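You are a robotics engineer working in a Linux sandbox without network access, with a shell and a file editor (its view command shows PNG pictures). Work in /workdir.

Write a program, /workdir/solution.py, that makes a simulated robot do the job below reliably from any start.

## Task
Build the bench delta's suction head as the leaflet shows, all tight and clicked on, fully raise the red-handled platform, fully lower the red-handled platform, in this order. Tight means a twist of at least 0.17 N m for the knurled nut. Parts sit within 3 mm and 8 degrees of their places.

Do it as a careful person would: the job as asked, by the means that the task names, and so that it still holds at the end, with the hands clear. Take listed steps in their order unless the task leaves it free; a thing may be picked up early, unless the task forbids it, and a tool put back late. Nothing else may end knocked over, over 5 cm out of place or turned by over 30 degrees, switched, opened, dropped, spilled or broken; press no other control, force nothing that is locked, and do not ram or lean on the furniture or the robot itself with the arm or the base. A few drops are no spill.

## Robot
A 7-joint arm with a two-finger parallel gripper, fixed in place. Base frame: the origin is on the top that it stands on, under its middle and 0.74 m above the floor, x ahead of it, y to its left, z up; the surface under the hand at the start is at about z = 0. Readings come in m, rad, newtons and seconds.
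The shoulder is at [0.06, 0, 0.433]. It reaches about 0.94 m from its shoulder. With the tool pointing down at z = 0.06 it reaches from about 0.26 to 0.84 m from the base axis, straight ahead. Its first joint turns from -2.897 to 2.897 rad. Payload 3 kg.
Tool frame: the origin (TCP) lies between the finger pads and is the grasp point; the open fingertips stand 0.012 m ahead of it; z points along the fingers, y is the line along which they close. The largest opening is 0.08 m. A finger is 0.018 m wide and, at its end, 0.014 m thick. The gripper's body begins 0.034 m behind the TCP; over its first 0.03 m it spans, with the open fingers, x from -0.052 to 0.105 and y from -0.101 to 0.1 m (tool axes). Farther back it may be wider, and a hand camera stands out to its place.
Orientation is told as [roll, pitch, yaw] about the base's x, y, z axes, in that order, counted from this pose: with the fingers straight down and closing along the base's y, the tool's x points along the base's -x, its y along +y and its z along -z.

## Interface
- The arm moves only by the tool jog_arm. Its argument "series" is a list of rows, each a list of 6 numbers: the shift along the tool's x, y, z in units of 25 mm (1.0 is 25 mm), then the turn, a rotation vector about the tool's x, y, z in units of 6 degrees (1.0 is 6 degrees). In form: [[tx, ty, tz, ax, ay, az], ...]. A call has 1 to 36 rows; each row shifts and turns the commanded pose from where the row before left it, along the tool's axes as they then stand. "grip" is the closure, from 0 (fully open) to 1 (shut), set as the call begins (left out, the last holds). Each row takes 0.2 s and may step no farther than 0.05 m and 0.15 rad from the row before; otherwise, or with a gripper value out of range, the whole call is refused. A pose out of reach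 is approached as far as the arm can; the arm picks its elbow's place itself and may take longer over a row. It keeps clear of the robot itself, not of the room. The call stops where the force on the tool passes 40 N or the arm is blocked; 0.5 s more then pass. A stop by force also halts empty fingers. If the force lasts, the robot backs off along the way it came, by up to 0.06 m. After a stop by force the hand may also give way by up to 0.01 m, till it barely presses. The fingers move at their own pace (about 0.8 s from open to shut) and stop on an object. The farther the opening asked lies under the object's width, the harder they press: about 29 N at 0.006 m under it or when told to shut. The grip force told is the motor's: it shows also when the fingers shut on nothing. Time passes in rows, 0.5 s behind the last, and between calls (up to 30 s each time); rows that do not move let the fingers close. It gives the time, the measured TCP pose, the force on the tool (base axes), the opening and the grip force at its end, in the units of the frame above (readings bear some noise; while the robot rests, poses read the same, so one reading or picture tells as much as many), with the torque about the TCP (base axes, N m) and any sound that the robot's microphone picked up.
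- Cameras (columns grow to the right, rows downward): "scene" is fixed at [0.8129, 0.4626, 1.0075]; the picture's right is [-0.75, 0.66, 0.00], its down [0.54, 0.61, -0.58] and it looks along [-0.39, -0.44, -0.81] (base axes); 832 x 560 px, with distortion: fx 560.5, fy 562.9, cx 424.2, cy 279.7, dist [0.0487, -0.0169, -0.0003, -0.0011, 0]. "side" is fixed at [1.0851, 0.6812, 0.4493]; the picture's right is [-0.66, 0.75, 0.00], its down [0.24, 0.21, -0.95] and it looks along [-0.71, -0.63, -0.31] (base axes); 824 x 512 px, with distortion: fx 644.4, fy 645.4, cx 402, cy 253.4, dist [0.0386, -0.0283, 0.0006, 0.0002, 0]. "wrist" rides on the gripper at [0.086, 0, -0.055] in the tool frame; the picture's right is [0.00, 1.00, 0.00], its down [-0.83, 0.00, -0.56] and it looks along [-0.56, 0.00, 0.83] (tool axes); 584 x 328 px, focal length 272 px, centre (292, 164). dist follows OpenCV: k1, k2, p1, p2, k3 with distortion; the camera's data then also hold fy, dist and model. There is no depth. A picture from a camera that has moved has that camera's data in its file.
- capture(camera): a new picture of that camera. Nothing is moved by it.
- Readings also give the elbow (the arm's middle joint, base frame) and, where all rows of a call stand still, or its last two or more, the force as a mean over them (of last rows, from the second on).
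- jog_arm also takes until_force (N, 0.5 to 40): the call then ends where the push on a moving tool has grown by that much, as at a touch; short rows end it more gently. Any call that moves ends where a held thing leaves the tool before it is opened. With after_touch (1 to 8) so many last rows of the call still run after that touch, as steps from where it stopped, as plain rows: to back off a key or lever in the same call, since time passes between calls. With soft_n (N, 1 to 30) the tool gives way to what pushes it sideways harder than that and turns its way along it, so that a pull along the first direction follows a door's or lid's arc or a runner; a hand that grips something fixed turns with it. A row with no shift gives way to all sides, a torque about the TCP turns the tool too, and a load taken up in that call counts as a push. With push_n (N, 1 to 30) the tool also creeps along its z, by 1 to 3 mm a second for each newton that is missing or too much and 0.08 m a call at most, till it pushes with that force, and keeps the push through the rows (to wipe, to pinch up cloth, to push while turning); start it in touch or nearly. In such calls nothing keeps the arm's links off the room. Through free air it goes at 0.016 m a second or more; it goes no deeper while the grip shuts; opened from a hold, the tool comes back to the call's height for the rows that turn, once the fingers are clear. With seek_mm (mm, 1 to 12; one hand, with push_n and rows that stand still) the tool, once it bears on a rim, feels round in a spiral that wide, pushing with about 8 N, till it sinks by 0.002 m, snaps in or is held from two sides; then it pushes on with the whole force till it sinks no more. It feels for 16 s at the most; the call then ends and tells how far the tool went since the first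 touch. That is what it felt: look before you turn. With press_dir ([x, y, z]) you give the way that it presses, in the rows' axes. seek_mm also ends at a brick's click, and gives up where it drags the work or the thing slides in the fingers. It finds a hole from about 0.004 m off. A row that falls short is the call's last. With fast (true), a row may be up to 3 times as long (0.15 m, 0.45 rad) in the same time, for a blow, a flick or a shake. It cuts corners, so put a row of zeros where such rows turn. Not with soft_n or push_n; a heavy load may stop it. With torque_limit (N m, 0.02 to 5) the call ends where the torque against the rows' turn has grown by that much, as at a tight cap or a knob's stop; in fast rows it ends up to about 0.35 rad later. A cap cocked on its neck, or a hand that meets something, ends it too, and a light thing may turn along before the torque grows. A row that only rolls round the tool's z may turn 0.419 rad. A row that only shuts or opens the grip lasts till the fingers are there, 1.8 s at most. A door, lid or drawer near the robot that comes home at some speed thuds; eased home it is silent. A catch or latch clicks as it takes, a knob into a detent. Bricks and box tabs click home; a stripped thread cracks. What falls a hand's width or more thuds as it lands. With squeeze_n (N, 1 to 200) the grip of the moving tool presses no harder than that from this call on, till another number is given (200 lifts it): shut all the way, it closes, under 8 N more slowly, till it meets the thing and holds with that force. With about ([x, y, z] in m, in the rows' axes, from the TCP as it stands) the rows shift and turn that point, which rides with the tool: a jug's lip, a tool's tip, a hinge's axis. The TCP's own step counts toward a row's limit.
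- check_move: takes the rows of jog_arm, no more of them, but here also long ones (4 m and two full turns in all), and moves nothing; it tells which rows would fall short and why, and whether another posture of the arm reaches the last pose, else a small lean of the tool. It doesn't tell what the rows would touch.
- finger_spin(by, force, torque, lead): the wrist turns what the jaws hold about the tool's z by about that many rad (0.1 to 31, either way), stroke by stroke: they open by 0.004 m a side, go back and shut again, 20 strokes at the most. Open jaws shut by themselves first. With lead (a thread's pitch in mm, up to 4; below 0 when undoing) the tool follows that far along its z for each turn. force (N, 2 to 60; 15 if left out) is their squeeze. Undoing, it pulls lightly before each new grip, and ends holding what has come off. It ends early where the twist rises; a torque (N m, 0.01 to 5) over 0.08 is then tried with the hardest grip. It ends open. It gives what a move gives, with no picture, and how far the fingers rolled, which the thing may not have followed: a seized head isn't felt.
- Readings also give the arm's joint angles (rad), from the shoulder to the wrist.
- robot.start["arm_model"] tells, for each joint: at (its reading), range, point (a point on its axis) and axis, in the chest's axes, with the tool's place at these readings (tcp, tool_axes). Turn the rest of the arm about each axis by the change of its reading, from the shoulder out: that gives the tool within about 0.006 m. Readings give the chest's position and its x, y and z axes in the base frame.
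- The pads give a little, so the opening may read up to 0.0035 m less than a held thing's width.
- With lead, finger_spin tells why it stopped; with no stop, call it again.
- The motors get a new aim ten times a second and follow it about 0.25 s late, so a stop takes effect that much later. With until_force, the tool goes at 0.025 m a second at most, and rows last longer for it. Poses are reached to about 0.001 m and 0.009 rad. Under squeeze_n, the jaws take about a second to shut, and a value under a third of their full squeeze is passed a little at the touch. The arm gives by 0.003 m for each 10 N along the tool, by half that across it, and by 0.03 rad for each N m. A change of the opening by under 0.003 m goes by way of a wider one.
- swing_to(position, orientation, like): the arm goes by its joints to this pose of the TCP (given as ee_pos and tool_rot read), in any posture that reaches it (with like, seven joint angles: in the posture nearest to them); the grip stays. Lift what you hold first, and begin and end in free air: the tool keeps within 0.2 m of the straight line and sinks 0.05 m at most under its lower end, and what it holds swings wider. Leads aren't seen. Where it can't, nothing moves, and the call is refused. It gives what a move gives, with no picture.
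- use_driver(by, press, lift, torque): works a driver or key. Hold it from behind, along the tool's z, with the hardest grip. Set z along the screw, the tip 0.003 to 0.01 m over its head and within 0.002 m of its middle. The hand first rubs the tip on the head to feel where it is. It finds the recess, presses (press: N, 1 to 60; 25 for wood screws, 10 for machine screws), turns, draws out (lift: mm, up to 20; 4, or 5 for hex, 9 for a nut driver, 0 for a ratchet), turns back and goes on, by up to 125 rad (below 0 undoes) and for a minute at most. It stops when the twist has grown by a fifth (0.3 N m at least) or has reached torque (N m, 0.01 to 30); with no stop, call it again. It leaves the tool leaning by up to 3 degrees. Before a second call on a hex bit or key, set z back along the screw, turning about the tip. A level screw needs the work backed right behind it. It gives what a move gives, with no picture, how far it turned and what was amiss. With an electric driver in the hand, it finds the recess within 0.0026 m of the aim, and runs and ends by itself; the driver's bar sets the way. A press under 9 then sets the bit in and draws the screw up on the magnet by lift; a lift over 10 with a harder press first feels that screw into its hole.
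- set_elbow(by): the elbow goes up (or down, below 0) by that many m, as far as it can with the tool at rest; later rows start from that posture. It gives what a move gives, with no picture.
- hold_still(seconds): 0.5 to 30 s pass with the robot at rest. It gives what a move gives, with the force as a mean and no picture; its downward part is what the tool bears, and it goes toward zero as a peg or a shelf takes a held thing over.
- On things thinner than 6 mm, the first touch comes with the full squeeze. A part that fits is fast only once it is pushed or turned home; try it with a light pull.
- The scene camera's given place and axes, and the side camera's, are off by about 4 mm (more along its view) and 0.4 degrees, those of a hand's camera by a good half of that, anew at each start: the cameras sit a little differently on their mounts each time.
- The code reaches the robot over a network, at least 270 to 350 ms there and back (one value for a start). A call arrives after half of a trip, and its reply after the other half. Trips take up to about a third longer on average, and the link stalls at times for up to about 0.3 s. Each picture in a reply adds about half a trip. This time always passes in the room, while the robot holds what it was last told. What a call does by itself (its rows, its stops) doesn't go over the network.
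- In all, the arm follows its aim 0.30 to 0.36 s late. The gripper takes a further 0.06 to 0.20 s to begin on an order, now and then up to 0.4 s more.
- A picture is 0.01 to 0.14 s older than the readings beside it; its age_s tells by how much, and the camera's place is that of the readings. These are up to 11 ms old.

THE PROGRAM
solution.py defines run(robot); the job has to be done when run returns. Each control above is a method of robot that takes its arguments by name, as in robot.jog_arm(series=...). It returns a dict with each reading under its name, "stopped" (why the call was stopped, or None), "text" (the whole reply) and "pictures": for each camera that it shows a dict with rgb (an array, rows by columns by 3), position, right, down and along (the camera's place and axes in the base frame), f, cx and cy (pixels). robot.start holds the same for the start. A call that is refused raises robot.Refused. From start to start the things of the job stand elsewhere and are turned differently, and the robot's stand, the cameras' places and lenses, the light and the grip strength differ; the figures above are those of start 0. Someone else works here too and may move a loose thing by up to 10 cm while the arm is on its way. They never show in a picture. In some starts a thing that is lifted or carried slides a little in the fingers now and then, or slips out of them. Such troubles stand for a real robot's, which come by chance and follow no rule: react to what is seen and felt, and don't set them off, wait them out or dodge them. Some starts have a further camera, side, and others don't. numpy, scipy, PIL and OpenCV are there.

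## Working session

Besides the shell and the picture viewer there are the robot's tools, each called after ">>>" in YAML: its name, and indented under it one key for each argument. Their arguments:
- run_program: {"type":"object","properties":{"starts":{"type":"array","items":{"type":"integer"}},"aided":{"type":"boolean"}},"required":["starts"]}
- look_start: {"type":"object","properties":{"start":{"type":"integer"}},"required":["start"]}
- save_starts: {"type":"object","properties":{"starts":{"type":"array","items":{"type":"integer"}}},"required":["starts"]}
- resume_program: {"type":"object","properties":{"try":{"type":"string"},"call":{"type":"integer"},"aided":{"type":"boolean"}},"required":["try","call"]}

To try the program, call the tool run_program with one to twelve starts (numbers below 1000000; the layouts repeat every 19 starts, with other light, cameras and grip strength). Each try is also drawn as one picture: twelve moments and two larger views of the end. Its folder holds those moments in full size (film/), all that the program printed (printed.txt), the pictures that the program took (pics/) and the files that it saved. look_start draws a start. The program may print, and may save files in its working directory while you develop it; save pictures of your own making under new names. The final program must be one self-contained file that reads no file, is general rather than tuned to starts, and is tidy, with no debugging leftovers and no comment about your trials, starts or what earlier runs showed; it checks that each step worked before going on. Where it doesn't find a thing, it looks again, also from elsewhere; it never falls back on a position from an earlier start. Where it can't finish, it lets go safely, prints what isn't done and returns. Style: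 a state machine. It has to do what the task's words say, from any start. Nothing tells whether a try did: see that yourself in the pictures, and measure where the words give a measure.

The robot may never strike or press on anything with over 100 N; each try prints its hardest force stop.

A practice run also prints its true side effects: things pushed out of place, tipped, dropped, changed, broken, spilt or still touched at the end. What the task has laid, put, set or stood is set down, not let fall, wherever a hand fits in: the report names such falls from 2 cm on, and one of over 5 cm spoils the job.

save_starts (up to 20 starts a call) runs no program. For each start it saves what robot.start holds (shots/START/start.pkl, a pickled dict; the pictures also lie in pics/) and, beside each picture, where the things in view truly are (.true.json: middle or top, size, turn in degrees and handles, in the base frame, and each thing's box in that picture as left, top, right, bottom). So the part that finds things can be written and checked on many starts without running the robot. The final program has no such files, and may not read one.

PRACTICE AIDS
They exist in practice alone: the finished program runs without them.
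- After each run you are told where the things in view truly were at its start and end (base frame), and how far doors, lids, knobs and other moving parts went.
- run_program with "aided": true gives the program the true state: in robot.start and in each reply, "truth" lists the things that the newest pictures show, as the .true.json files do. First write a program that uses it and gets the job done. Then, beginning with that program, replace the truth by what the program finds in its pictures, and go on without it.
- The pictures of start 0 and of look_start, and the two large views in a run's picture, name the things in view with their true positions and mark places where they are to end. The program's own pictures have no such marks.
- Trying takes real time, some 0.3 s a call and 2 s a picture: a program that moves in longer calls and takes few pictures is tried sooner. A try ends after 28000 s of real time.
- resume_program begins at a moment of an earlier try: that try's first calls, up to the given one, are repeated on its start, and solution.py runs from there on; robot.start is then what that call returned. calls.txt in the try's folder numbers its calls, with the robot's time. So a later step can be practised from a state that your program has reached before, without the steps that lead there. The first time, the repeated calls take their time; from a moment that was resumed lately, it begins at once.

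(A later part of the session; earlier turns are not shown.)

```bash
cd /workdir; cat src/f_arm.py src/g_finding.py src/j_looking.py
```

```text
from e_terrain import *  #dev

# ----------------------------------------------------------------------- arm

WRIST_CAMERA = Pose([0.0856, 0.0, -0.0541], [[0, -0.827, -0.562], [1, 0, 0], [0, -0.562, 0.827]])
STILL = [0.0] * 6
POST = vec(-0.16, 0.165, 0.0)       # it rises from the robot's own stand
LINK_MARGINS = ((0.024, np.inf), (0.04, 1.5), (0.056, 0.7))     # and their prices: in straight moves the wrist wanders


class Trouble(Exception):
    """A step did not go as planned."""


class NoWay(Trouble):
    """The arm can't get to a place."""


class Bumped(Trouble):
    """The arm has met something on its way through what seemed free air."""


class Slipped(Trouble):
    """The held part has left the fingers."""


class Arm:
    """Moves the arm, and keeps the last readings and the commanded pose."""

    def __init__(self, robot):
        self.robot = robot
        self.reading = robot.start
        self.kin = Kinematics(robot.start)
        self.aim = self.pose
        self.load = np.zeros((0, 3))        # outline of what is held, in the tool frame
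        self.mount = np.zeros(7)            # correction of the wrist camera's place
        self.clicked = False
        self.brushed = False                # a link has touched something
        self.shunned = np.zeros((0, 7))     # postures that the arm has failed to get to
        self.dice = np.random.default_rng(0)
        self.offsets = []                   # between the tool's readings and the camera's
        self.cast = colour_cast(np.float32(robot.start["pictures"]["wrist"]["rgb"]))

    @property
    def pose(self):
        turned = Rotation.from_euler("xyz", self.reading["tool_rot"]).as_matrix()
        return Pose(self.reading["ee_pos"], turned @ TOOL_DOWN)

    @property
    def joints(self):
        return np.array(self.reading["joint angles"])

    @property
    def gap(self):
        return self.reading["finger_gap"]

    @property
    def force(self):
        return np.linalg.norm(self.reading["wrist_force"])

    @property
    def stopped(self):
        return self.reading["stopped"] or ""

    def call(self, control, **arguments):
        self.reading = getattr(self.robot, control)(**arguments)
        before, self.aim = self.aim, self.pose
        self.clicked |= any(sound in str(self.reading.get("heard")) for sound in ("snap", "click"))
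        self.brushed |= "leant on" in self.reading["text"]
        if len(self.load) and ("left the tool" in self.stopped or self.gap < 0.003):
            self.load = self.load[:0]
            raise Slipped("the part slipped out of the fingers")
        return before

    def view(self, picture):
        """A wrist picture as a View in the frame of the tool's readings."""
        tool = Pose(picture["position"], np.column_stack([picture[k] for k in ("right", "down", "along")]))
        tool = tool @ WRIST_CAMERA.inverse()
        self.offsets.append(self.pose.p - tool.p)
        offset = np.median(self.offsets, axis=0)
        picture = {**picture, "position": picture["position"] + offset}
        return View(picture, self.mount, tool.shifted(offset), self.gap, self.cast)

    def look(self):
        return self.view(self.robot.capture(camera="wrist")["pictures"]["wrist"])

    def feel(self, goal, force=5, step=0.005):
        """Goes slowly towards a pose till it touches something; gives the distance that is left."""
        self.jog(goal, step, until_force=force)
        return float(np.linalg.norm(self.pose.p - goal.p))

    def grip(self, gap, **options):
        self.aim = self.call("jog_arm", series=[STILL], grip=float(np.clip(1 - gap / 0.08, 0, 1)), **options)

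    def jog(self, goal, step=0.02, **options):
        """Goes straight to a pose; tells whether it got there without a stop."""
        way, twist = goal.p - self.aim.p, rotvec_of(self.aim.R.T @ goal.R)
        count = int(np.clip(np.ceil(max(np.linalg.norm(way) / step, np.linalg.norm(twist) / 0.1)), 1, 36))
        rows = [np.concatenate([way @ self.aim.R @ turn(twist * i / count) / 0.025, twist / np.radians(6)]) / count
                for i in range(count)]
        start = self.call("jog_arm", series=np.array(rows).tolist(), **options)
        if "on the row's line" in self.stopped:
            share = (self.pose.p - start.p) @ way / max(way @ way, 1e-12)
            self.aim = Pose(start.p + share * way, start.R @ turn(share * twist))
        elif not self.stopped and np.linalg.norm(self.pose.p - goal.p) < 0.006:
            self.aim = goal
            return True
        return False

    def reach(self, goal, step=0.015):
        """Goes to a pose in free air, and makes up for what the arm falls short by."""
        if not self.jog(goal, step):
            raise Trouble(self.stopped or "a pose was out of reach")
        for _ in range(2):
            if np.linalg.norm(self.pose.p - goal.p) > 0.0004 or np.linalg.norm(rotvec_of(self.pose.R.T @ goal.R)) > 0.008:
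                self.aim = self.pose
                self.jog(goal, step)

    def shift(self, way, step=0.02, **options):
        return self.jog(self.aim.shifted(way), step, **options)

    def swing(self, q, splits=3):
        """Goes to a posture by the joints; what is refused as a whole is tried in halves."""
        goal = self.kin.pose(q)
        try:
            self.call("swing_to", position=goal.p.tolist(), like=q.tolist(),
                      orientation=Rotation.from_matrix(goal.R @ TOOL_DOWN).as_euler("xyz").tolist())
        except self.robot.Refused:
            if not splits:
                raise
            self.swing((self.joints + q) / 2, splits - 1)
            self.swing(q, splits - 1)
        if self.stopped:
            raise Bumped(self.stopped)
        self.aim = goal

    # ---- planning

    def hand_points(self, gap=None):
        return np.vstack([finger_points(self.gap if gap is None else gap, 0.03), BODY_COARSE, self.load])

    def link_clearance(self, q, terrain, margin=0.024):
        """For each posture, the least room under the forearm, the wrist and the last joint's housing."""
        p, R, points, axes = self.kin.chain(q)
        elbow, wrist, hinge = points[:, 3], points[:, 4], axes[:, 5]
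        links = np.stack([elbow, (elbow + wrist) / 2, (elbow + 3 * wrist) / 4 + 0.06 * hinge,
                          wrist + 0.07 * hinge, wrist - 0.025 * hinge, p - 0.225 * R[:, :, 2]], axis=1)
        room = terrain.clearance(links, 0.064 + margin) - 0.06
        room[flat(links - self.kin.shoulder) < 0.18] = 1.0      # there stands only the arm's own column
        return room.min(axis=1)

    def clearance(self, q, terrain, margin=0.024):
        """For each posture, the least room under the hand with its load, and under the links."""
        p, R, _, _ = self.kin.chain(q)
        hand = self.hand_points() @ R.transpose(0, 2, 1) + p[:, None]
        return np.minimum(terrain.clearance(hand, margin).min(axis=1), self.link_clearance(q, terrain, margin))

    def posture(self, poses, terrain, roll_room=0.0):
        """The best way to hold the first pose and to go on from it to the others: cost and joints."""
        ways = np.array([self.kin.postures(pose) for pose in poses])
        ways = ways[:, ~np.isnan(ways).any(axis=(0, 2))]
        q = ways[0]
        if not len(q):
            return np.inf, None
        room = self.kin.room(ways).min(axis=0)
        points = self.kin.chain(q)[2]
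        elbow = points[:, 3] - self.kin.shoulder
        post = flat(np.linspace(points[:, 3], points[:, 4], 4) - POST).min(axis=0)
        aside = unit(np.cross(poses[0].p - self.kin.shoulder, UP))
        cost = ((0.02 / room).sum(axis=1) + 3 * np.abs(elbow @ aside) + 6 * np.maximum(0, -elbow[:, 2])
                + np.abs(q) @ vec(0, 0, 0.1, 0, 0.08, 0, 0) + 0.2 * np.ptp(ways, axis=0).max(axis=1)
                + 15 * np.maximum(0, 0.17 - post) + 2 * (np.abs(q[:, None] - self.shunned).max(axis=2) < 0.3).sum(axis=1)
                + 2 * np.maximum(0, roll_room - room[:, 6]) + 0.04 * np.abs(q - self.joints).max(axis=1))
        best = np.argsort(cost)[:12]
        cost = cost[best] + np.where(self.clearance(q[best], terrain) < 0.008, np.inf, 0)
        for margin, penalty in LINK_MARGINS * (len(poses) > 1):
            cost += np.where(self.link_clearance(ways[-1, best], terrain, margin) < 0.008, penalty, 0)
        return cost.min(), q[best][cost.argmin()]

    def approach(self, goal, terrain, rise, roll_room=0.0):
        """The best posture in free air from which a pose is reached straight down: cost and joints."""
        rise = max(rise, 0.013 - terrain.clearance(goal.world(self.hand_points()), 0.032).min())
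        if rise > 0.3:
            return np.inf, None
        cost, q = self.posture([goal.shifted(UP * rise), goal], terrain, roll_room)
        return cost + 3 * max(0.0, rise - 0.12), q

    def raised(self, q, z, terrain):
        """A free posture like q with the tool at least at the height z."""
        pose = self.kin.pose(q)
        out = (pose.p - self.kin.shoulder) * vec(1, 1, 0)
        place = pose.p + UP * max(0.0, z - pose.p[2])
        ways = [self.kin.postures(Pose(place + shift, pose.R))
                for shift in (np.zeros(3), unit(out) * np.clip(flat(out), 0.35, 0.65) - out)]
        cost = np.concatenate([np.linalg.norm(way - q, axis=1) + 0.03 / self.kin.room(way).min(axis=1) + 0.4 * i
                               for i, way in enumerate(ways)])
        best = np.vstack(ways)[np.argsort(cost)[:min(20, np.isfinite(cost).sum())]]
        return np.vstack([best[self.clearance(best, terrain) > 0.008], q])[0]

    def detours(self, start, goal, terrain):
        """Free postures with the fingers downward, scattered round the middle of a swing."""
        q = (start + goal) / 2 + self.dice.normal(size=(1500, 7)) * vec(0.4, 0.3, 0.4, 0.3, 0.6, 0.4, 0.3)
        p, R, _, _ = self.kin.chain(q)
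        q = q[(self.kin.room(q).min(axis=1) > 0.1) & (np.abs(p[:, 2] - 0.33) < 0.1) & (R[:, 2, 2] < -0.7)]
        return q[self.clearance(q, terrain) > 0.02][:40]

    def route_cost(self, route, terrain):
        path = np.vstack([np.linspace(a, b, int(np.abs(b - a).max() / 0.03) + 2) for a, b in zip(route, route[1:])])
        if self.clearance(path, terrain, margin=0.016).min() < 0.005:
            return np.inf
        length = np.abs(np.diff(route, axis=0)).max(axis=1).sum()
        return length + 0.5 * len(route) + 6 * self.kin.chain(path)[0][:, 2].max()

    def routes(self, goal, terrain):
        """Lists of postures that lead to the goal in free air, the shortest and lowest first."""
        start = self.joints
        options = [[start, goal]]
        for z in (0.15, 0.42, 0.33, 0.25):
            up, over = self.raised(start, z, terrain), self.raised(goal, z, terrain)
            options += [[start, up, goal], [start, over, goal], [start, up, over, goal]]
        costs = [self.route_cost(route, terrain) for route in options]
        if np.isfinite(costs).sum() < 3:
            for via in self.detours(start, goal, terrain):
                options += [[start, via, goal], [start, up, via, over, goal]]
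                costs += [self.route_cost(route, terrain) for route in options[-2:]]
        return [options[i][1:] for i in np.argsort(costs) if np.isfinite(costs[i])]

    def legs(self, start, goal):
        """Splits a swing so that each piece keeps near its own straight line."""
        p = self.kin.chain(np.linspace(start, goal, 11))[0]
        stray = np.linalg.norm(p - np.linspace(p[0], p[-1], 11), axis=1).max()
        if stray < 0.12 and p[:, 2].min() > min(p[0, 2], p[-1, 2]) - 0.03:
            return [goal]
        return self.legs(start, (start + goal) / 2) + self.legs((start + goal) / 2, goal)

    def rise(self, terrain):
        """Goes straight up till the hand is in free air."""
        lack = 0.012 - self.clearance(self.joints[None], terrain)[0]
        if 0.005 < lack < 0.5:
            self.feel(self.aim.shifted(UP * lack), 15, 0.012)

    def travel(self, goal, terrain):
        """Goes to a posture, over and round what stands on the table."""
        if self.brushed:
            self.brushed = False
            raise Bumped("the arm has brushed against something")
        self.rise(terrain)
        for attempt in range(3):
            for route in self.routes(goal, terrain)[attempt:attempt + 1]:
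                try:
                    for stop in route:
                        for q in self.legs(self.joints, stop):
                            if np.abs(q - self.joints).max() > 0.002:
                                self.swing(q)
                    return
                except self.robot.Refused:
                    continue
                except Bumped:
                    self.shunned = np.vstack([self.shunned, goal])
                    raise
        raise NoWay("no free way to the next place")

    def take_up(self, options, terrain):
        """Goes to the cheapest of several postures, each given as (cost, joints, label); gives its label."""
        for cost, q, label in sorted(options, key=lambda option: option[0])[:4]:
            if np.isfinite(cost):
                try:
                    self.travel(q, terrain)
                    return label
                except NoWay:
                    continue
        raise NoWay("no free way to the next place")
from f_arm import *  #dev

# -------------------------------------------------------- finding the fixtures

HANDLE = vec(0.096, 0.0, 0.004)     # its middle, in the platform's frame
STROKE = 0.06                       # the platform's whole way up
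LEVEL = [1, 1, 0, 0, 0, 1]          # what stands on the table only slides and turns


def blobs(mask, smallest=1):
    """The connected parts of a mask, each as its (column, row) pixels."""
    count, labels, stats, _ = cv2.connectedComponentsWithStats(mask.astype(np.uint8))
    return [np.argwhere(labels == i)[:, ::-1] for i in range(1, count) if stats[i, 4] >= smallest]


def find_platform(views, raised=False):
    """The platform's pose from its red handle and its six edges, or None."""
    shape, found = Platform(), []
    heights = PLATFORM_HEIGHT + np.linspace(0, STROKE, 5 if raised else 1)
    for view in views:
        tone = tones(cv2.GaussianBlur(view.rgb, (0, 0), 1.0)) - view.cast
        red = (tone[..., 1] < -0.5) & (tone[..., 2] < -0.15) & (view.clear > 0)
        for blob, height in itertools.product(blobs(red, 30), heights):
            handle = view.on_level(blob.mean(axis=0), height + 0.008)
            if flat(handle) > 1.0 or not 0.012 < np.sqrt(len(blob)) / view.scale(handle) < 0.05:
                continue
            handle[2] = height
            tries = [slide(shape, Pose(handle - HANDLE[0] * heading(a), turn_z(a)), view, 0.012, 2.0)
                     for a in np.radians(np.arange(0, 360, 6))]
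            for _, pose in sorted(tries, key=lambda item: -item[0])[:3]:
                pose = fit(shape, pose, [view], vec(0.01, 0.01, 0.01 * raised, 0, 0, 0.1), (5, 3, 2))
                share, shown = support(shape, pose, [view])
                found.append((share * shown * min(1.0, view.scale(pose.p) / 900), share, pose))
    _, share, pose = max(found, key=lambda item: item[0], default=(0, 0, None))
    return pose if share > 0.35 else None


def find_leaflet(views, plan, on_table):
    """The pose of the leaflet, a pale board that stands within the table's outline, or None."""
    shape, across = Leaflet(), np.linspace(-0.9, 0.9, 7)
    places = plan.grid()[::3, ::3][on_table[::3, ::3]]
    base = shape.face(vec(-0.7, 0.7), 0.6)
    paper = shape.face(across, vec(0.08, 0.36, 0.64, 0.92)[:, None])
    foot = shape.face(across, 0.0) + vec(0.025, 0, 0)
    rim = np.vstack([shape.face(vec(-1.2, 1.2)[:, None], vec(0.25, 0.5, 0.75)), shape.face(across, 1.13)])
    points, yaws = np.vstack([paper, foot, rim]), np.radians(np.arange(0, 360, 10))
    scores = np.array([-1e3 * ~plan.at(on_table, places[:, None] + base @ turn_z(yaw).T).all(axis=1) for yaw in yaws])
    for view in views:
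        tone = tones(view.rgb) - view.cast
        table = is_table(tone)
        pale = (tone[..., 0] > 0.2) & ~table
        pale = cv2.blur(cv2.morphologyEx(np.float32(pale), cv2.MORPH_CLOSE, disc(7)), (7, 7))
        for i, yaw in enumerate(yaws):
            pixels = view.project(places[:, None] + points @ turn_z(yaw).T)
            white, blue = view.pick(pale, pixels), view.pick(table, pixels)
            merit = np.hstack([(white - 0.5 - blue)[:, :len(paper)], (0.5 * blue - white)[:, len(paper):]])
            scores[i] += (merit * view.shows(pixels)).sum(axis=1)
    found = []
    for i, k in zip(*np.unravel_index(np.argsort(-scores, axis=None)[:6], scores.shape)):
        pose = fit(shape, Pose(places[k], turn_z(yaws[i])), views, vec(0.02, 0.02, 0, 0, 0, 0.1), (14, 10, 7, 4))
        shares = [support(shape, fit(shape, pose, [view], 0.01 * np.array(LEVEL), (4, 2)), [view]) for view in views]
        found.append((sum((share - 0.25) * shown for share, shown in shares), pose))
    merit, pose = max(found, key=lambda item: item[0])
    return pose if merit > 0.1 else None
from i_bench import *  #dev

# ------------------------------------------------------------------- looking

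YAWS = np.radians(np.arange(0, 360, 15))
MOUNT_SPREAD = vec(0.003, 0.003, 0.004, 0.005, 0.005, 0.005, 0.003)     # how far off the wrist camera may sit


class Gone(Trouble):
    """A part is not where it was taken to be."""


class PlatformLost(Trouble):
    """The platform is not where it was."""


def facing(pose):
    """The yaw of a tool pose, as tool_axes takes it."""
    return bearing(np.cross(pose.R[:, 1], UP))


class Scout:
    """Takes the wrist camera to where it sees what is needed."""

    def __init__(self, arm, bench):
        self.arm, self.bench = arm, bench

    def look_at(self, point, distance, lean, unlike=(), apart=np.radians(70)):
        """A picture of the point, from a side that differs from those of the views in unlike."""
        arm, terrain = self.arm, self.bench.terrain()
        outward = bearing(point - arm.kin.shoulder)
        options = []
        for farther, other_lean in ((0, 0), (0.04, 0), (0, 0.35), (0.08, 0), (0.08, 0.6), (0.16, 0.3), (0.25, 0.7)):
            for yaw in YAWS[::2] + outward:
                tool = Pose(np.zeros(3), tool_axes(yaw, lean + other_lean))
                camera = tool @ WRIST_CAMERA
                tool = tool.shifted(point - (distance + farther) * camera.axis - camera.p)
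                cost, q = arm.posture([tool], terrain)
                likeness = sum(max(0, 1 - abs(wrap(yaw - facing(view.tool))) / apart) for view in unlike)
                sight = point - np.arange(0.06, distance + farther, 0.01)[:, None] * camera.axis
                hidden = ((terrain.clearance(sight, 0.008) < 0) & (sight[:, 2] > LOOSE_HEIGHT)).any() and self.bench.surveyed
                options.append((cost + 2 * likeness + 6 * farther + other_lean + 4 * hidden, q, tool))
            if min(option[0] for option in options) < 1.3:
                break
        arm.take_up(options, terrain)
        return arm.look()

    def sweep(self, near, radius, height, least):
        """Pictures from above, one after the other, till the table round a place has been shown."""
        bench, plan = self.bench, self.bench.plan
        grid = plan.grid()
        reach, from_wall = flat(grid - bench.shoulder), bench.from_wall(grid)
        todo = (reach < 0.9) & (from_wall > 0.15) & ~plan.footprint(STAND) & (flat(grid - near) < radius)
        if bench.platform is not None:
            todo &= flat(grid - bench.platform.p) > 0.13
        spots = (reach > 0.28) & (reach < 0.72) & (from_wall > 0.25)
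        for _ in range(24):
            on_table = bench.on_table
            gain = cv2.filter2D(np.float32(todo & on_table), -1, np.float32(disc(0.5 * height / plan.cell)))
            gain *= spots & (cv2.erode(np.uint8(on_table), disc(0.15 / plan.cell)) > 0)
            if gain.max() < least:
                return
            spot = grid.reshape(-1, 3)[np.argmax(gain / (1 + flat(grid - self.arm.pose.p)))]
            spots &= flat(grid - spot) > 0.4 * height
            todo &= flat(grid - spot) > 0.3 * height
            try:
                view = self.look_at(spot, height, np.radians(-25))
            except NoWay:
                continue
            bench.note_table(view)
            bench.overviews = [view] + bench.overviews[:11]
            shown = cv2.erode(np.uint8(bench.open_ground(view, grid)), disc(2)) > 0
            todo &= ~(shown & (flat(grid - view.eye) < 0.8 * height))
            yield view

    def calibrate(self):
        """Measures the platform from several sides; the first time also the table's level and how the camera sits."""
        bench, views, first = self.bench, [], self.bench.level is None
        spread = vec(0.005, 0.005, 0.0 if first else 0.005, 0, 0, 0.03)
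        for lean, distance in ((-25, 0.2), (0, 0.2), (-20, 0.17), (15, 0.2), (-25, 0.26)):
            view = self.look_at(bench.platform.p + UP * 0.02, distance, np.radians(lean), views[-3:])
            _, pose = slide(bench.outline, bench.platform, view, 0.015)
            bench.platform = fit(bench.outline, pose, [view], spread, (5, 3))
            views.append(view)
        bench.platform = fit(bench.outline, bench.platform, views, spread + vec(0, 0, 0.001, 0, 0, 0),
                             (10, 8, 6, 4, 3, 2, 1.5, 1.5), mount_spread=MOUNT_SPREAD if first else None)
        note("calibrated", round(support(bench.outline, bench.platform, views)[0], 2), np.round(bench.platform.p, 4), round(np.degrees(bearing(bench.platform.R[:, 0])), 1))  #dev
        if support(bench.outline, bench.platform, views)[0] < 0.4:
            raise PlatformLost("the close pictures don't bear out the platform's place")
        if first:
            bench.level = bench.platform.p[2] - PLATFORM_HEIGHT

    def check_platform(self, view):
        """Brings the platform's pose up to date with a close picture."""
        bench = self.bench
        view = view.without([bench.platform.world(pose.world(piece))
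                             for shape, pose in bench.mounted if isinstance(shape, Lathe) for piece in shape.pieces()])
        poses = [fit(bench.outline, bench.platform, [view], vec(0.0005, 0.0005, 0, 0, 0, 0.005), (3, 2, 1.5))]
        for angle in (0.0, -0.07, 0.07):
            _, pose = slide(bench.outline, bench.platform @ Pose(np.zeros(3), turn_z(angle)), view, 0.008, 2.0)
            poses.append(fit(bench.outline, pose, [view], vec(0.003, 0.003, 0, 0, 0, 0.05), (8, 5, 3, 2, 1.5)))
        shares = [support(bench.outline, pose, [view])[0] - 0.08 * (i > 0) for i, pose in enumerate(poses)]
        note("platform", np.round([shares[0], max(shares[1:])], 2), [np.round([*bench.platform.local(pose.p)[:2] * 1000, np.degrees(bearing(bench.platform.R.T @ pose.R[:, 0]))], 1) for pose in (poses[0], poses[1 + np.argmax(shares[1:])])])  #dev
        if max(shares) < 0.42:
            raise PlatformLost("the platform is not where it was")
        bench.platform = poses[np.argmax(shares)]

    def over_seat(self, kind, stud, view):
        """How far a part that is on a stud stands over its seat; infinite where none is seen."""
        seat = self.bench.platform @ seat_of(kind, stud)
        spread = vec(0.0004, 0.0004, 0.001, 0, 0, 0)
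        poses = [fit(SHAPES[kind], seat.shifted(UP * z), [view], spread, (2, 1.5)) for z in np.arange(0, 0.0121, 0.0015)]
        merits = [merit(kind, pose, [view]) for pose in poses]
        note("over seat", np.round(merits, 2), round((poses[np.argmax(merits)].p[2] - seat.p[2]) * 1000, 1))  #dev
        return poses[np.argmax(merits)].p[2] - seat.p[2] if max(merits) > 0.4 else np.inf

    def examine(self, kind, place):
        """Looks closely at what may be a part of this kind; gives the Part, or None."""
        views = []
        for distance, lean in ((0.22, -22), (0.16, 0), (0.16, -12), (0.15, 10)):
            views.insert(0, self.look_at(place, distance, np.radians(lean), views))
            near = [there for _, other, there in self.bench.note_parts(views[0])
                    if other == kind and flat(there - place) < SHAPES[kind].radius + 0.008]
            if len(views) == 1:
                place = min(near, key=lambda there: flat(there - place), default=place)
            found = locate(kind, place, views)
            note("examine", kind, len(views), [(round(m, 2), np.round(p.p, 4), round(np.degrees(p.tilt))) for m, p in found[:1]])  #dev
            if not found or found[0][0] < 0.4 or len(views) == 2 and merit(kind, found[0][1], views[:1]) < 0.3:
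                return None
            best, part = found[0][0], Part(kind, found[0][1], views)
            place = part.pose.p
            if len(views) > 1 and best > 0.7 and part.upright:
                break
        rivals = [other for other in PALE if kind in PALE and other != kind]
        if any(rating > best for other in rivals for rating, _ in locate(other, place, views)[:1]):
            return None
        return part if best > 0.5 else None

    def confirm(self, part):
        """Brings the part's pose up to date with a last picture before the grasp, unless a fixture hides it."""
        kind, view = part.kind, self.arm.look().without(self.bench.fixtures())
        if support(part.shape, part.pose, [view])[1] < 0.35:
            note("hover hidden")  #dev
            return
        pose = fit(part.shape, part.pose, [view], vec(0.002, 0.002, 0, 0, 0, 0.02 * is_star(kind)), (4, 3, 2, 1.5))
        note("hover", round(merit(kind, pose, [view]), 2), np.round((pose.p - part.pose.p) * 1000, 1), round(support(part.shape, part.pose, [view])[1], 2))  #dev
        if merit(kind, pose, [view]) < 0.3:
            self.bench.note_parts(view)
            raise Gone(f"the {kind} is no longer where it was")
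        part.pose = pose
        part.glimpses.append(view)
```

```bash
cd /workdir; cat src/i_bench.py; cat dev/t60.py dev/t62.py dev/exp_awkward.py dev/devrun.py
```

```text
from h_parts import *  #dev

# --------------------------------------------------------------------- bench

STAND = box_points((-0.205, 0.148), (-0.14, 0.217), (0.107, 0.107), 0.025)
COLUMN = ring(0.075, 0.5, 16, (0.06, 0.0))[0]
WALL_GAP = 0.265
HANDLE_BLOCK = box_corners((0.06, 0.116), (-0.009, 0.009), (0.018,))
SEATS = {"gasket": 0.0, "manifold": 0.005, "ejector": 0.017, "filter": 0.017,
         "nut": 0.031, "muffler": 0.049, "cup": 0.049}      # heights of the parts' feet over the platform


def seat_of(kind, stud):
    """The pose of a mounted part in the platform's frame."""
    return Pose(Platform.studs[stud] + UP * (SEATS[kind] + SHAPES[kind].height / 2), turn_z(STUD_ANGLES[0]))


class Bench:
    """What is known of the table and of the things on it."""

    def __init__(self, shoulder):
        self.shoulder = shoulder
        self.plan = Terrain(np.zeros(3), 1.1, 0.01)
        self.blue = np.zeros(self.plan.height.shape, bool)
        self.platform = None
        self.outline = Platform()
        self.leaflet = None
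        self.surveyed = False
        self.level = None       # the height of the table, as the arm's readings have it
        self.disturbed = False  # the delta may have been shifted or its platform raised
        self.overviews = []     # pictures of the table from above, the newest first
        self.mounted = []       # shape and pose of each part on the platform, in its frame
        self.sighted = []       # doubt, kind and place of what may be a loose part
        self.ruled_out = []     # kind and place of what turned out to be none

    def note_table(self, view):
        tone, shown = view.tones_at(self.plan.grid())
        self.blue |= cv2.morphologyEx(np.uint8(is_table(tone) & shown), cv2.MORPH_OPEN, disc(1)) > 0

    @property
    def on_table(self):
        """The cells of the plan within the table's outline."""
        cells = max(blobs(self.blue), key=len, default=np.zeros((1, 2), int))
        return self.plan.footprint(self.plan.grid()[cells[:, 1], cells[:, 0]])

    def from_wall(self, points):
        """How far points are at least from the wall, which runs behind both the leaflet and the robot."""
        if self.leaflet is None:
            return np.ones(points.shape[:-1])
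        ways = [(points - anchor) @ self.leaflet.R for anchor in (self.leaflet.p, self.shoulder)]
        return np.max([WALL_GAP + way[..., 0] - 0.17 * np.abs(way[..., 1]) for way in ways], axis=0)

    def fixtures(self):
        """The outlines of what may hide the table from a camera."""
        bodies = [np.vstack([STAND, STAND * vec(1, 1, 0)]), np.vstack([COLUMN * vec(1, 1, 0.5), COLUMN * vec(1, 1, 0.2)])]
        if self.platform is not None:
            top = np.vstack([ring(0.072, STUD_LENGTH, 12)[0], HANDLE_BLOCK])
            bodies.append(self.platform.world(np.vstack([ring(0.124, -0.138, 6)[0], ring(0.124, -0.118, 6)[0], top])))
        if self.leaflet is not None:
            board = Leaflet().face(vec(-1.04, 1.04), vec(0, 1)[:, None])
            bodies.append(self.leaflet.world(np.vstack([board + vec(0.01, 0, 0), board[:2] - vec(Leaflet.BASE, 0, 0)])))
        return bodies

    def open_ground(self, view, grid):
        """Which points of a grid on the table the picture shows, and not too flatly."""
        shown = view.pick(view.clear_of(self.fixtures()), view.project(grid)) > 0
        return shown & (flat(grid - view.eye) < 1.1 * view.eye[2])

    def note_parts(self, view):
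        """Enters and returns what a picture shows of loose parts."""
        patch = Terrain(view.eye, 1.1 * view.eye[2], 0.002)
        on_table = grown(self.on_table, disc(1))
        fresh = [(doubt + flat(place - view.eye), kind, place)
                 for doubt, kind, place in sightings(view, patch, self.open_ground(view, patch.grid(0.012)))
                 if self.plan.at(on_table, place)
                 and not any(kind == other and flat(place - there) < 0.012 for other, there in self.ruled_out)]
        kept = []
        for doubt, kind, place in sorted(fresh + self.sighted, key=lambda item: item[0]):
            if not any(kind == other and flat(place - there) < 0.9 * SHAPES[kind].radius + 0.005 for _, other, there in kept):
                kept.append((doubt, kind, place))
        self.sighted = kept
        return fresh

    def forget(self, place, radius):
        self.sighted = [item for item in self.sighted if flat(item[2] - place) > radius]

    def rule_out(self, kind, place):
        self.ruled_out.append((kind, place))
        self.sighted = [item for item in self.sighted if item[1] != kind or flat(item[2] - place) > 0.012]

    def stud_top(self, stud):
        return self.platform.world(Platform.studs[stud] + UP * STUD_LENGTH)

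    def enter(self, kind, stud):
        """Notes that a part now sits on a stud."""
        self.mounted.append((SHAPES[kind], seat_of(kind, stud)))
        self.outline.covered[... if is_star(kind) else stud] = SEATS[kind] + SHAPES[kind].height

    def terrain(self, centre=np.zeros(3), half=1.1, cell=0.008, floor=LOOSE_HEIGHT, handle=True):
        """Heights of the fixtures and of what is mounted, over a level floor."""
        terrain = Terrain(centre, half, cell)
        terrain.height += floor if self.surveyed else Leaflet.LENGTH
        for points in (STAND, COLUMN, ring(0.015, 1.5, 16, POST[:2])[0]):
            terrain.add(points)
        if self.leaflet is not None:
            terrain.height[self.from_wall(terrain.grid()) < 0] = 1.5
            for along in np.linspace(0.1, 1.0, 10):
                edge = Leaflet().face(vec(-1.04, 1.04), along) + vec(0.025, 0, 0)
                back = edge * vec(0, 1, 1) - vec(Leaflet.BASE + 0.01, 0, 0)
                terrain.add(self.leaflet.world(np.vstack([edge, back])))
        if self.platform is not None:
            pieces = [ring(0.124, -0.118, 6)[0], ring(0.098, -0.063, 18)[0], ring(0.071, 0, 6, start=np.pi / 6)[0]]
            pieces += [box_corners((0, out), (-0.026, 0.026), (top,)) @ turn_z(a).T
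                       for a in STUD_ANGLES for out, top in ((0.13, -0.078), (0.105, -0.048), (0.085, -0.018))]
            pieces += [ring(STUD_RADIUS, STUD_LENGTH, 8, stud[:2])[0] for stud in Platform.studs]
            pieces += [HANDLE_BLOCK] * handle
            pieces += [pose.world(shape.hull()) for shape, pose in self.mounted]
            for points in pieces:
                terrain.add(self.platform.world(points))
        if self.disturbed:
            terrain.add(ring(0.11, PLATFORM_HEIGHT + STROKE + 0.078, 16, self.platform.p[:2])[0])
        return terrain

    @property
    def lift(self):
        """How far the platform stands over its lower stop."""
        return self.platform.p[2] - PLATFORM_HEIGHT - self.level

    def ground(self, centre, views, part=None):
        """A fine map of the heights round a place, from close views, without the part that is to be taken."""
        terrain = self.terrain(centre, 0.2, 0.002, floor=0.0)
        grid = terrain.grid(0.009)
        height = np.full(grid.shape[:2], LOOSE_HEIGHT, np.float32)
        known = np.zeros(height.shape, bool)
        for view in reversed(views + self.overviews):
            own = np.zeros_like(known) if part is None else part.hides(view, terrain, 0.009)
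            shown = self.open_ground(view, grid) & ~(own & known)
            height[shown] = relief(view.tones_at(grid)[0], own, terrain.cell)[shown]
            known |= shown & ~own & (view in views)
        terrain.height = np.maximum(terrain.height, height) + np.float32(self.level)
        if part is not None and not is_star(part.kind):
            for place in part.pegs_beside():
                terrain.add(ring(0.003, PEG_HEIGHT, 8, place[:2])[0])
        own = 0.0 if part is None else part.shape.radius + 0.008
        for doubt, kind, place in self.sighted:
            if kind == "nut" and doubt < 1.0 and flat(place - centre) > own:
                terrain.add(ring(0.011, 0.024, 8, place[:2])[0])
        return terrain

    def free_spots(self, near, radius):
        """Places on the bare table for a part of this radius, with room all round, the best first."""
        grid, fixtures = self.plan.grid(), self.terrain(floor=0.0)
        bare = self.blue & (fixtures.at(fixtures.height, grid) < 0.01)
        for doubt, kind, place in self.sighted:
            bare &= (doubt > 1.0) | (flat(grid - place) > SHAPES[kind].radius + 0.008)
        room = cv2.distanceTransform(np.uint8(bare), cv2.DIST_L2, 3) * self.plan.cell - radius
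        spare = cv2.distanceTransform(np.uint8(bare | ~self.on_table), cv2.DIST_L2, 3) * self.plan.cell
        toward_post = unit((grid - self.shoulder)[..., :2]) @ unit((POST - self.shoulder)[:2])
        cost = (4 * np.maximum(0, toward_post - 0.6) + 10 * np.maximum(0, 0.15 - spare)
                + 10 * np.maximum(0, 0.06 - room) + 10 * np.maximum(0, 0.3 - self.from_wall(grid))
                + 6 * np.maximum(0, np.abs(flat(grid - self.shoulder) - 0.47) - 0.1)
                + flat(grid - near) + 1e3 * (room < 0.02))
        while cost.min() < 1e3:
            spot = grid.reshape(-1, 3)[cost.argmin()]
            cost += 1e3 * (flat(grid - spot) < 0.07)
            yield spot
from rd import *
import glob
N=0
for d in sorted(glob.glob('/workdir/runs/02[56]_start*/data.pkl'))[int(sys.argv[1])::2]:
    name=d.split('/')[3]; r=Run(name)
    for m in re.finditer(r'>> PICK .* call (\d+)',r.text):
        c=int(m.group(1)); mounted_upto(r,c); p=part_at(r,c)
        if is_star(p.kind): continue
        hv=r.view(r.pics(c,c+30)[0]).without(r.bench.fixtures()); N+=1
        O=r.hand.grasp_options(p,r.bench.ground(p.pose.p,p.views,p)); o=min(O,key=lambda o:o[0],default=(np.inf,))
        if not np.isfinite(o[0]): print(name,c,p.kind,'NONE'); continue
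        tool,w,op=o[2]; p.glimpses=[hv]; lack=r.bench.ground(p.pose.p,p.views,p).lack(tool,(w,op),0.0)
        pegs=len(list(p.pegs_beside()))*(p.pose.p[2]-p.shape.height/2<.004)
        if lack>=.002 or pegs: print(name,c,p.kind,p.pose.p,round(np.degrees(p.pose.tilt)),f'cost {o[0]:.1f} lack {lack:.4f} tips {tip_height(tool):.4f} table pegs {pegs}',flush=True)
print(N)
from rd import *
import glob
rng=np.random.default_rng(int(sys.argv[1])); N=bad=0
for d in sorted(glob.glob('/workdir/runs/02[56]_start*/data.pkl'))[int(sys.argv[1])::2]:
    name=d.split('/')[3]; r=Run(name); b=r.bench
    P=[(m.group(1),np.array(eval(m.group(2))),int(m.group(3))) for m in re.finditer(r'examine (\w+) \d .*array\(\[(.*?)\].*\n>> PICK.* call (\d+)',r.text)]
    for kind,p0,c in P*2:
        mounted_upto(r,c); r.at(max(n for n in r.calls if n<=c)); S=SHAPES[kind]; F=b.terrain(floor=0.0)
        p=p0+heading(rng.uniform(0,7))*rng.uniform(.04,.1); p[2]=S.height/2+b.level
        if F.clearance(p*vec(1,1,0),float(S.radius))<-.001 or not b.plan.at(b.on_table,p): continue
        part=Part(kind,Pose(p,turn_z(rng.uniform(0,7))),[]); N+=1
        O=r.hand.grasp_options(part,b.terrain(p,.2,.002,floor=b.level)); O=sorted([o for o in O if np.isfinite(o[0])],key=lambda o:o[0]); T=b.terrain()
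        if not any(r.arm.routes(o[1],T) for o in O[:4]):
            bad+=1; print(name,kind,p,'options',len(O),'shoulder',round(flat(p-b.shoulder),3),'delta',round(flat(p-b.platform.p),3),'leaflet',b.leaflet.local(p)[:2],'wall',round(float(b.from_wall(p)),2),flush=True)
print(N,bad)
TARGETS=[((0.36, -0.085), [('cup', 0.183, 0.208, 0)]), ((0.456, 0.053), [('cup', 0.24, 0.369, 84)]), ((0.45, 0.366), [('nut', 0.273, 0.466, 46), ('muffler', 0.233, 0.196, 92)]), ((0.315, 0.195), [('filter', 0.008, 0.34, 90)]), ((0.26, -0.185), [('nut', 0.154, 0.235, 0)]), ((0.527, -0.017), [('cup', 0.163, 0.197, 0)]), ((0.31, -0.185), [('filter', 0.172, 0.142, 0)]), ((0.456, 0.053), [('filter', 0.196, 0.167, 32)]), ((0.36, -0.185), [('nut', 0.491, 0.18, 31)])]
def setup(job,tap):
    measure=job.measure
    def first():
        measure(); job.measure=measure; b=job.bench
        T=min(TARGETS,key=lambda t:flat(np.array(t[0])-b.platform.p[:2])+np.mean([min([flat(s[2][:2]-vec(x,y)) for s in b.sighted if s[1]==k]+[1]) for k,x,y,_ in t[1]]))[1]
        keep=[min([s for s in b.sighted if s[1]==k],key=lambda s:flat(s[2][:2]-vec(x,y))) for k,x,y,_ in T]
        others=[s for s in b.sighted if not any(s is q for q in keep)]
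        job.awkward=[s[2] for s in others for _ in range(4) if all(flat(s[2]-q[2])>0.03 for q in keep)]
        b.sighted=[(0.0,s[1],s[2]) for s in keep]+others
        job.steps=[(t[0],i) for i,t in enumerate(T)]
        return State.FETCH
    job.measure=first; job.check=job.step_done; job.raise_platform=lambda: State.PARK; job.search=lambda: State.GIVE_UP
    tap.limit=2000
def run(robot): devrun(robot,setup)
import sys,traceback; sys.path.insert(0,'/workdir/dev')
from tap import *
import io,contextlib
import z_job
from z_job import *
def devrun(robot,setup=None,keep=True):
    tap=Tap(robot); t0=time.time(); out=open('log.txt','w',buffering=1)
    job=Job(tap)
    with contextlib.redirect_stdout(out):
        try:
            if setup: setup(job,tap)
            job.run()
        except Exception: traceback.print_exc(file=out)
    out.close()
    b=job.bench
    if keep:
        for l in tap.log: l['pic']['rgb']=cv2.imencode('.png',np.ascontiguousarray(l['pic']['rgb']))[1]
        pickle.dump(dict(start=dict(robot.start),log=tap.log,calls=tap.calls,mount=job.arm.mount,platform=b.platform and (b.platform.p,b.platform.R),leaflet=b.leaflet and (b.leaflet.p,b.leaflet.R)),open('data.pkl','wb'))
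    L=open('log.txt').read().splitlines()
    print('rt %.0f'%(time.time()-t0),L[-1][:150] if L else '')
```

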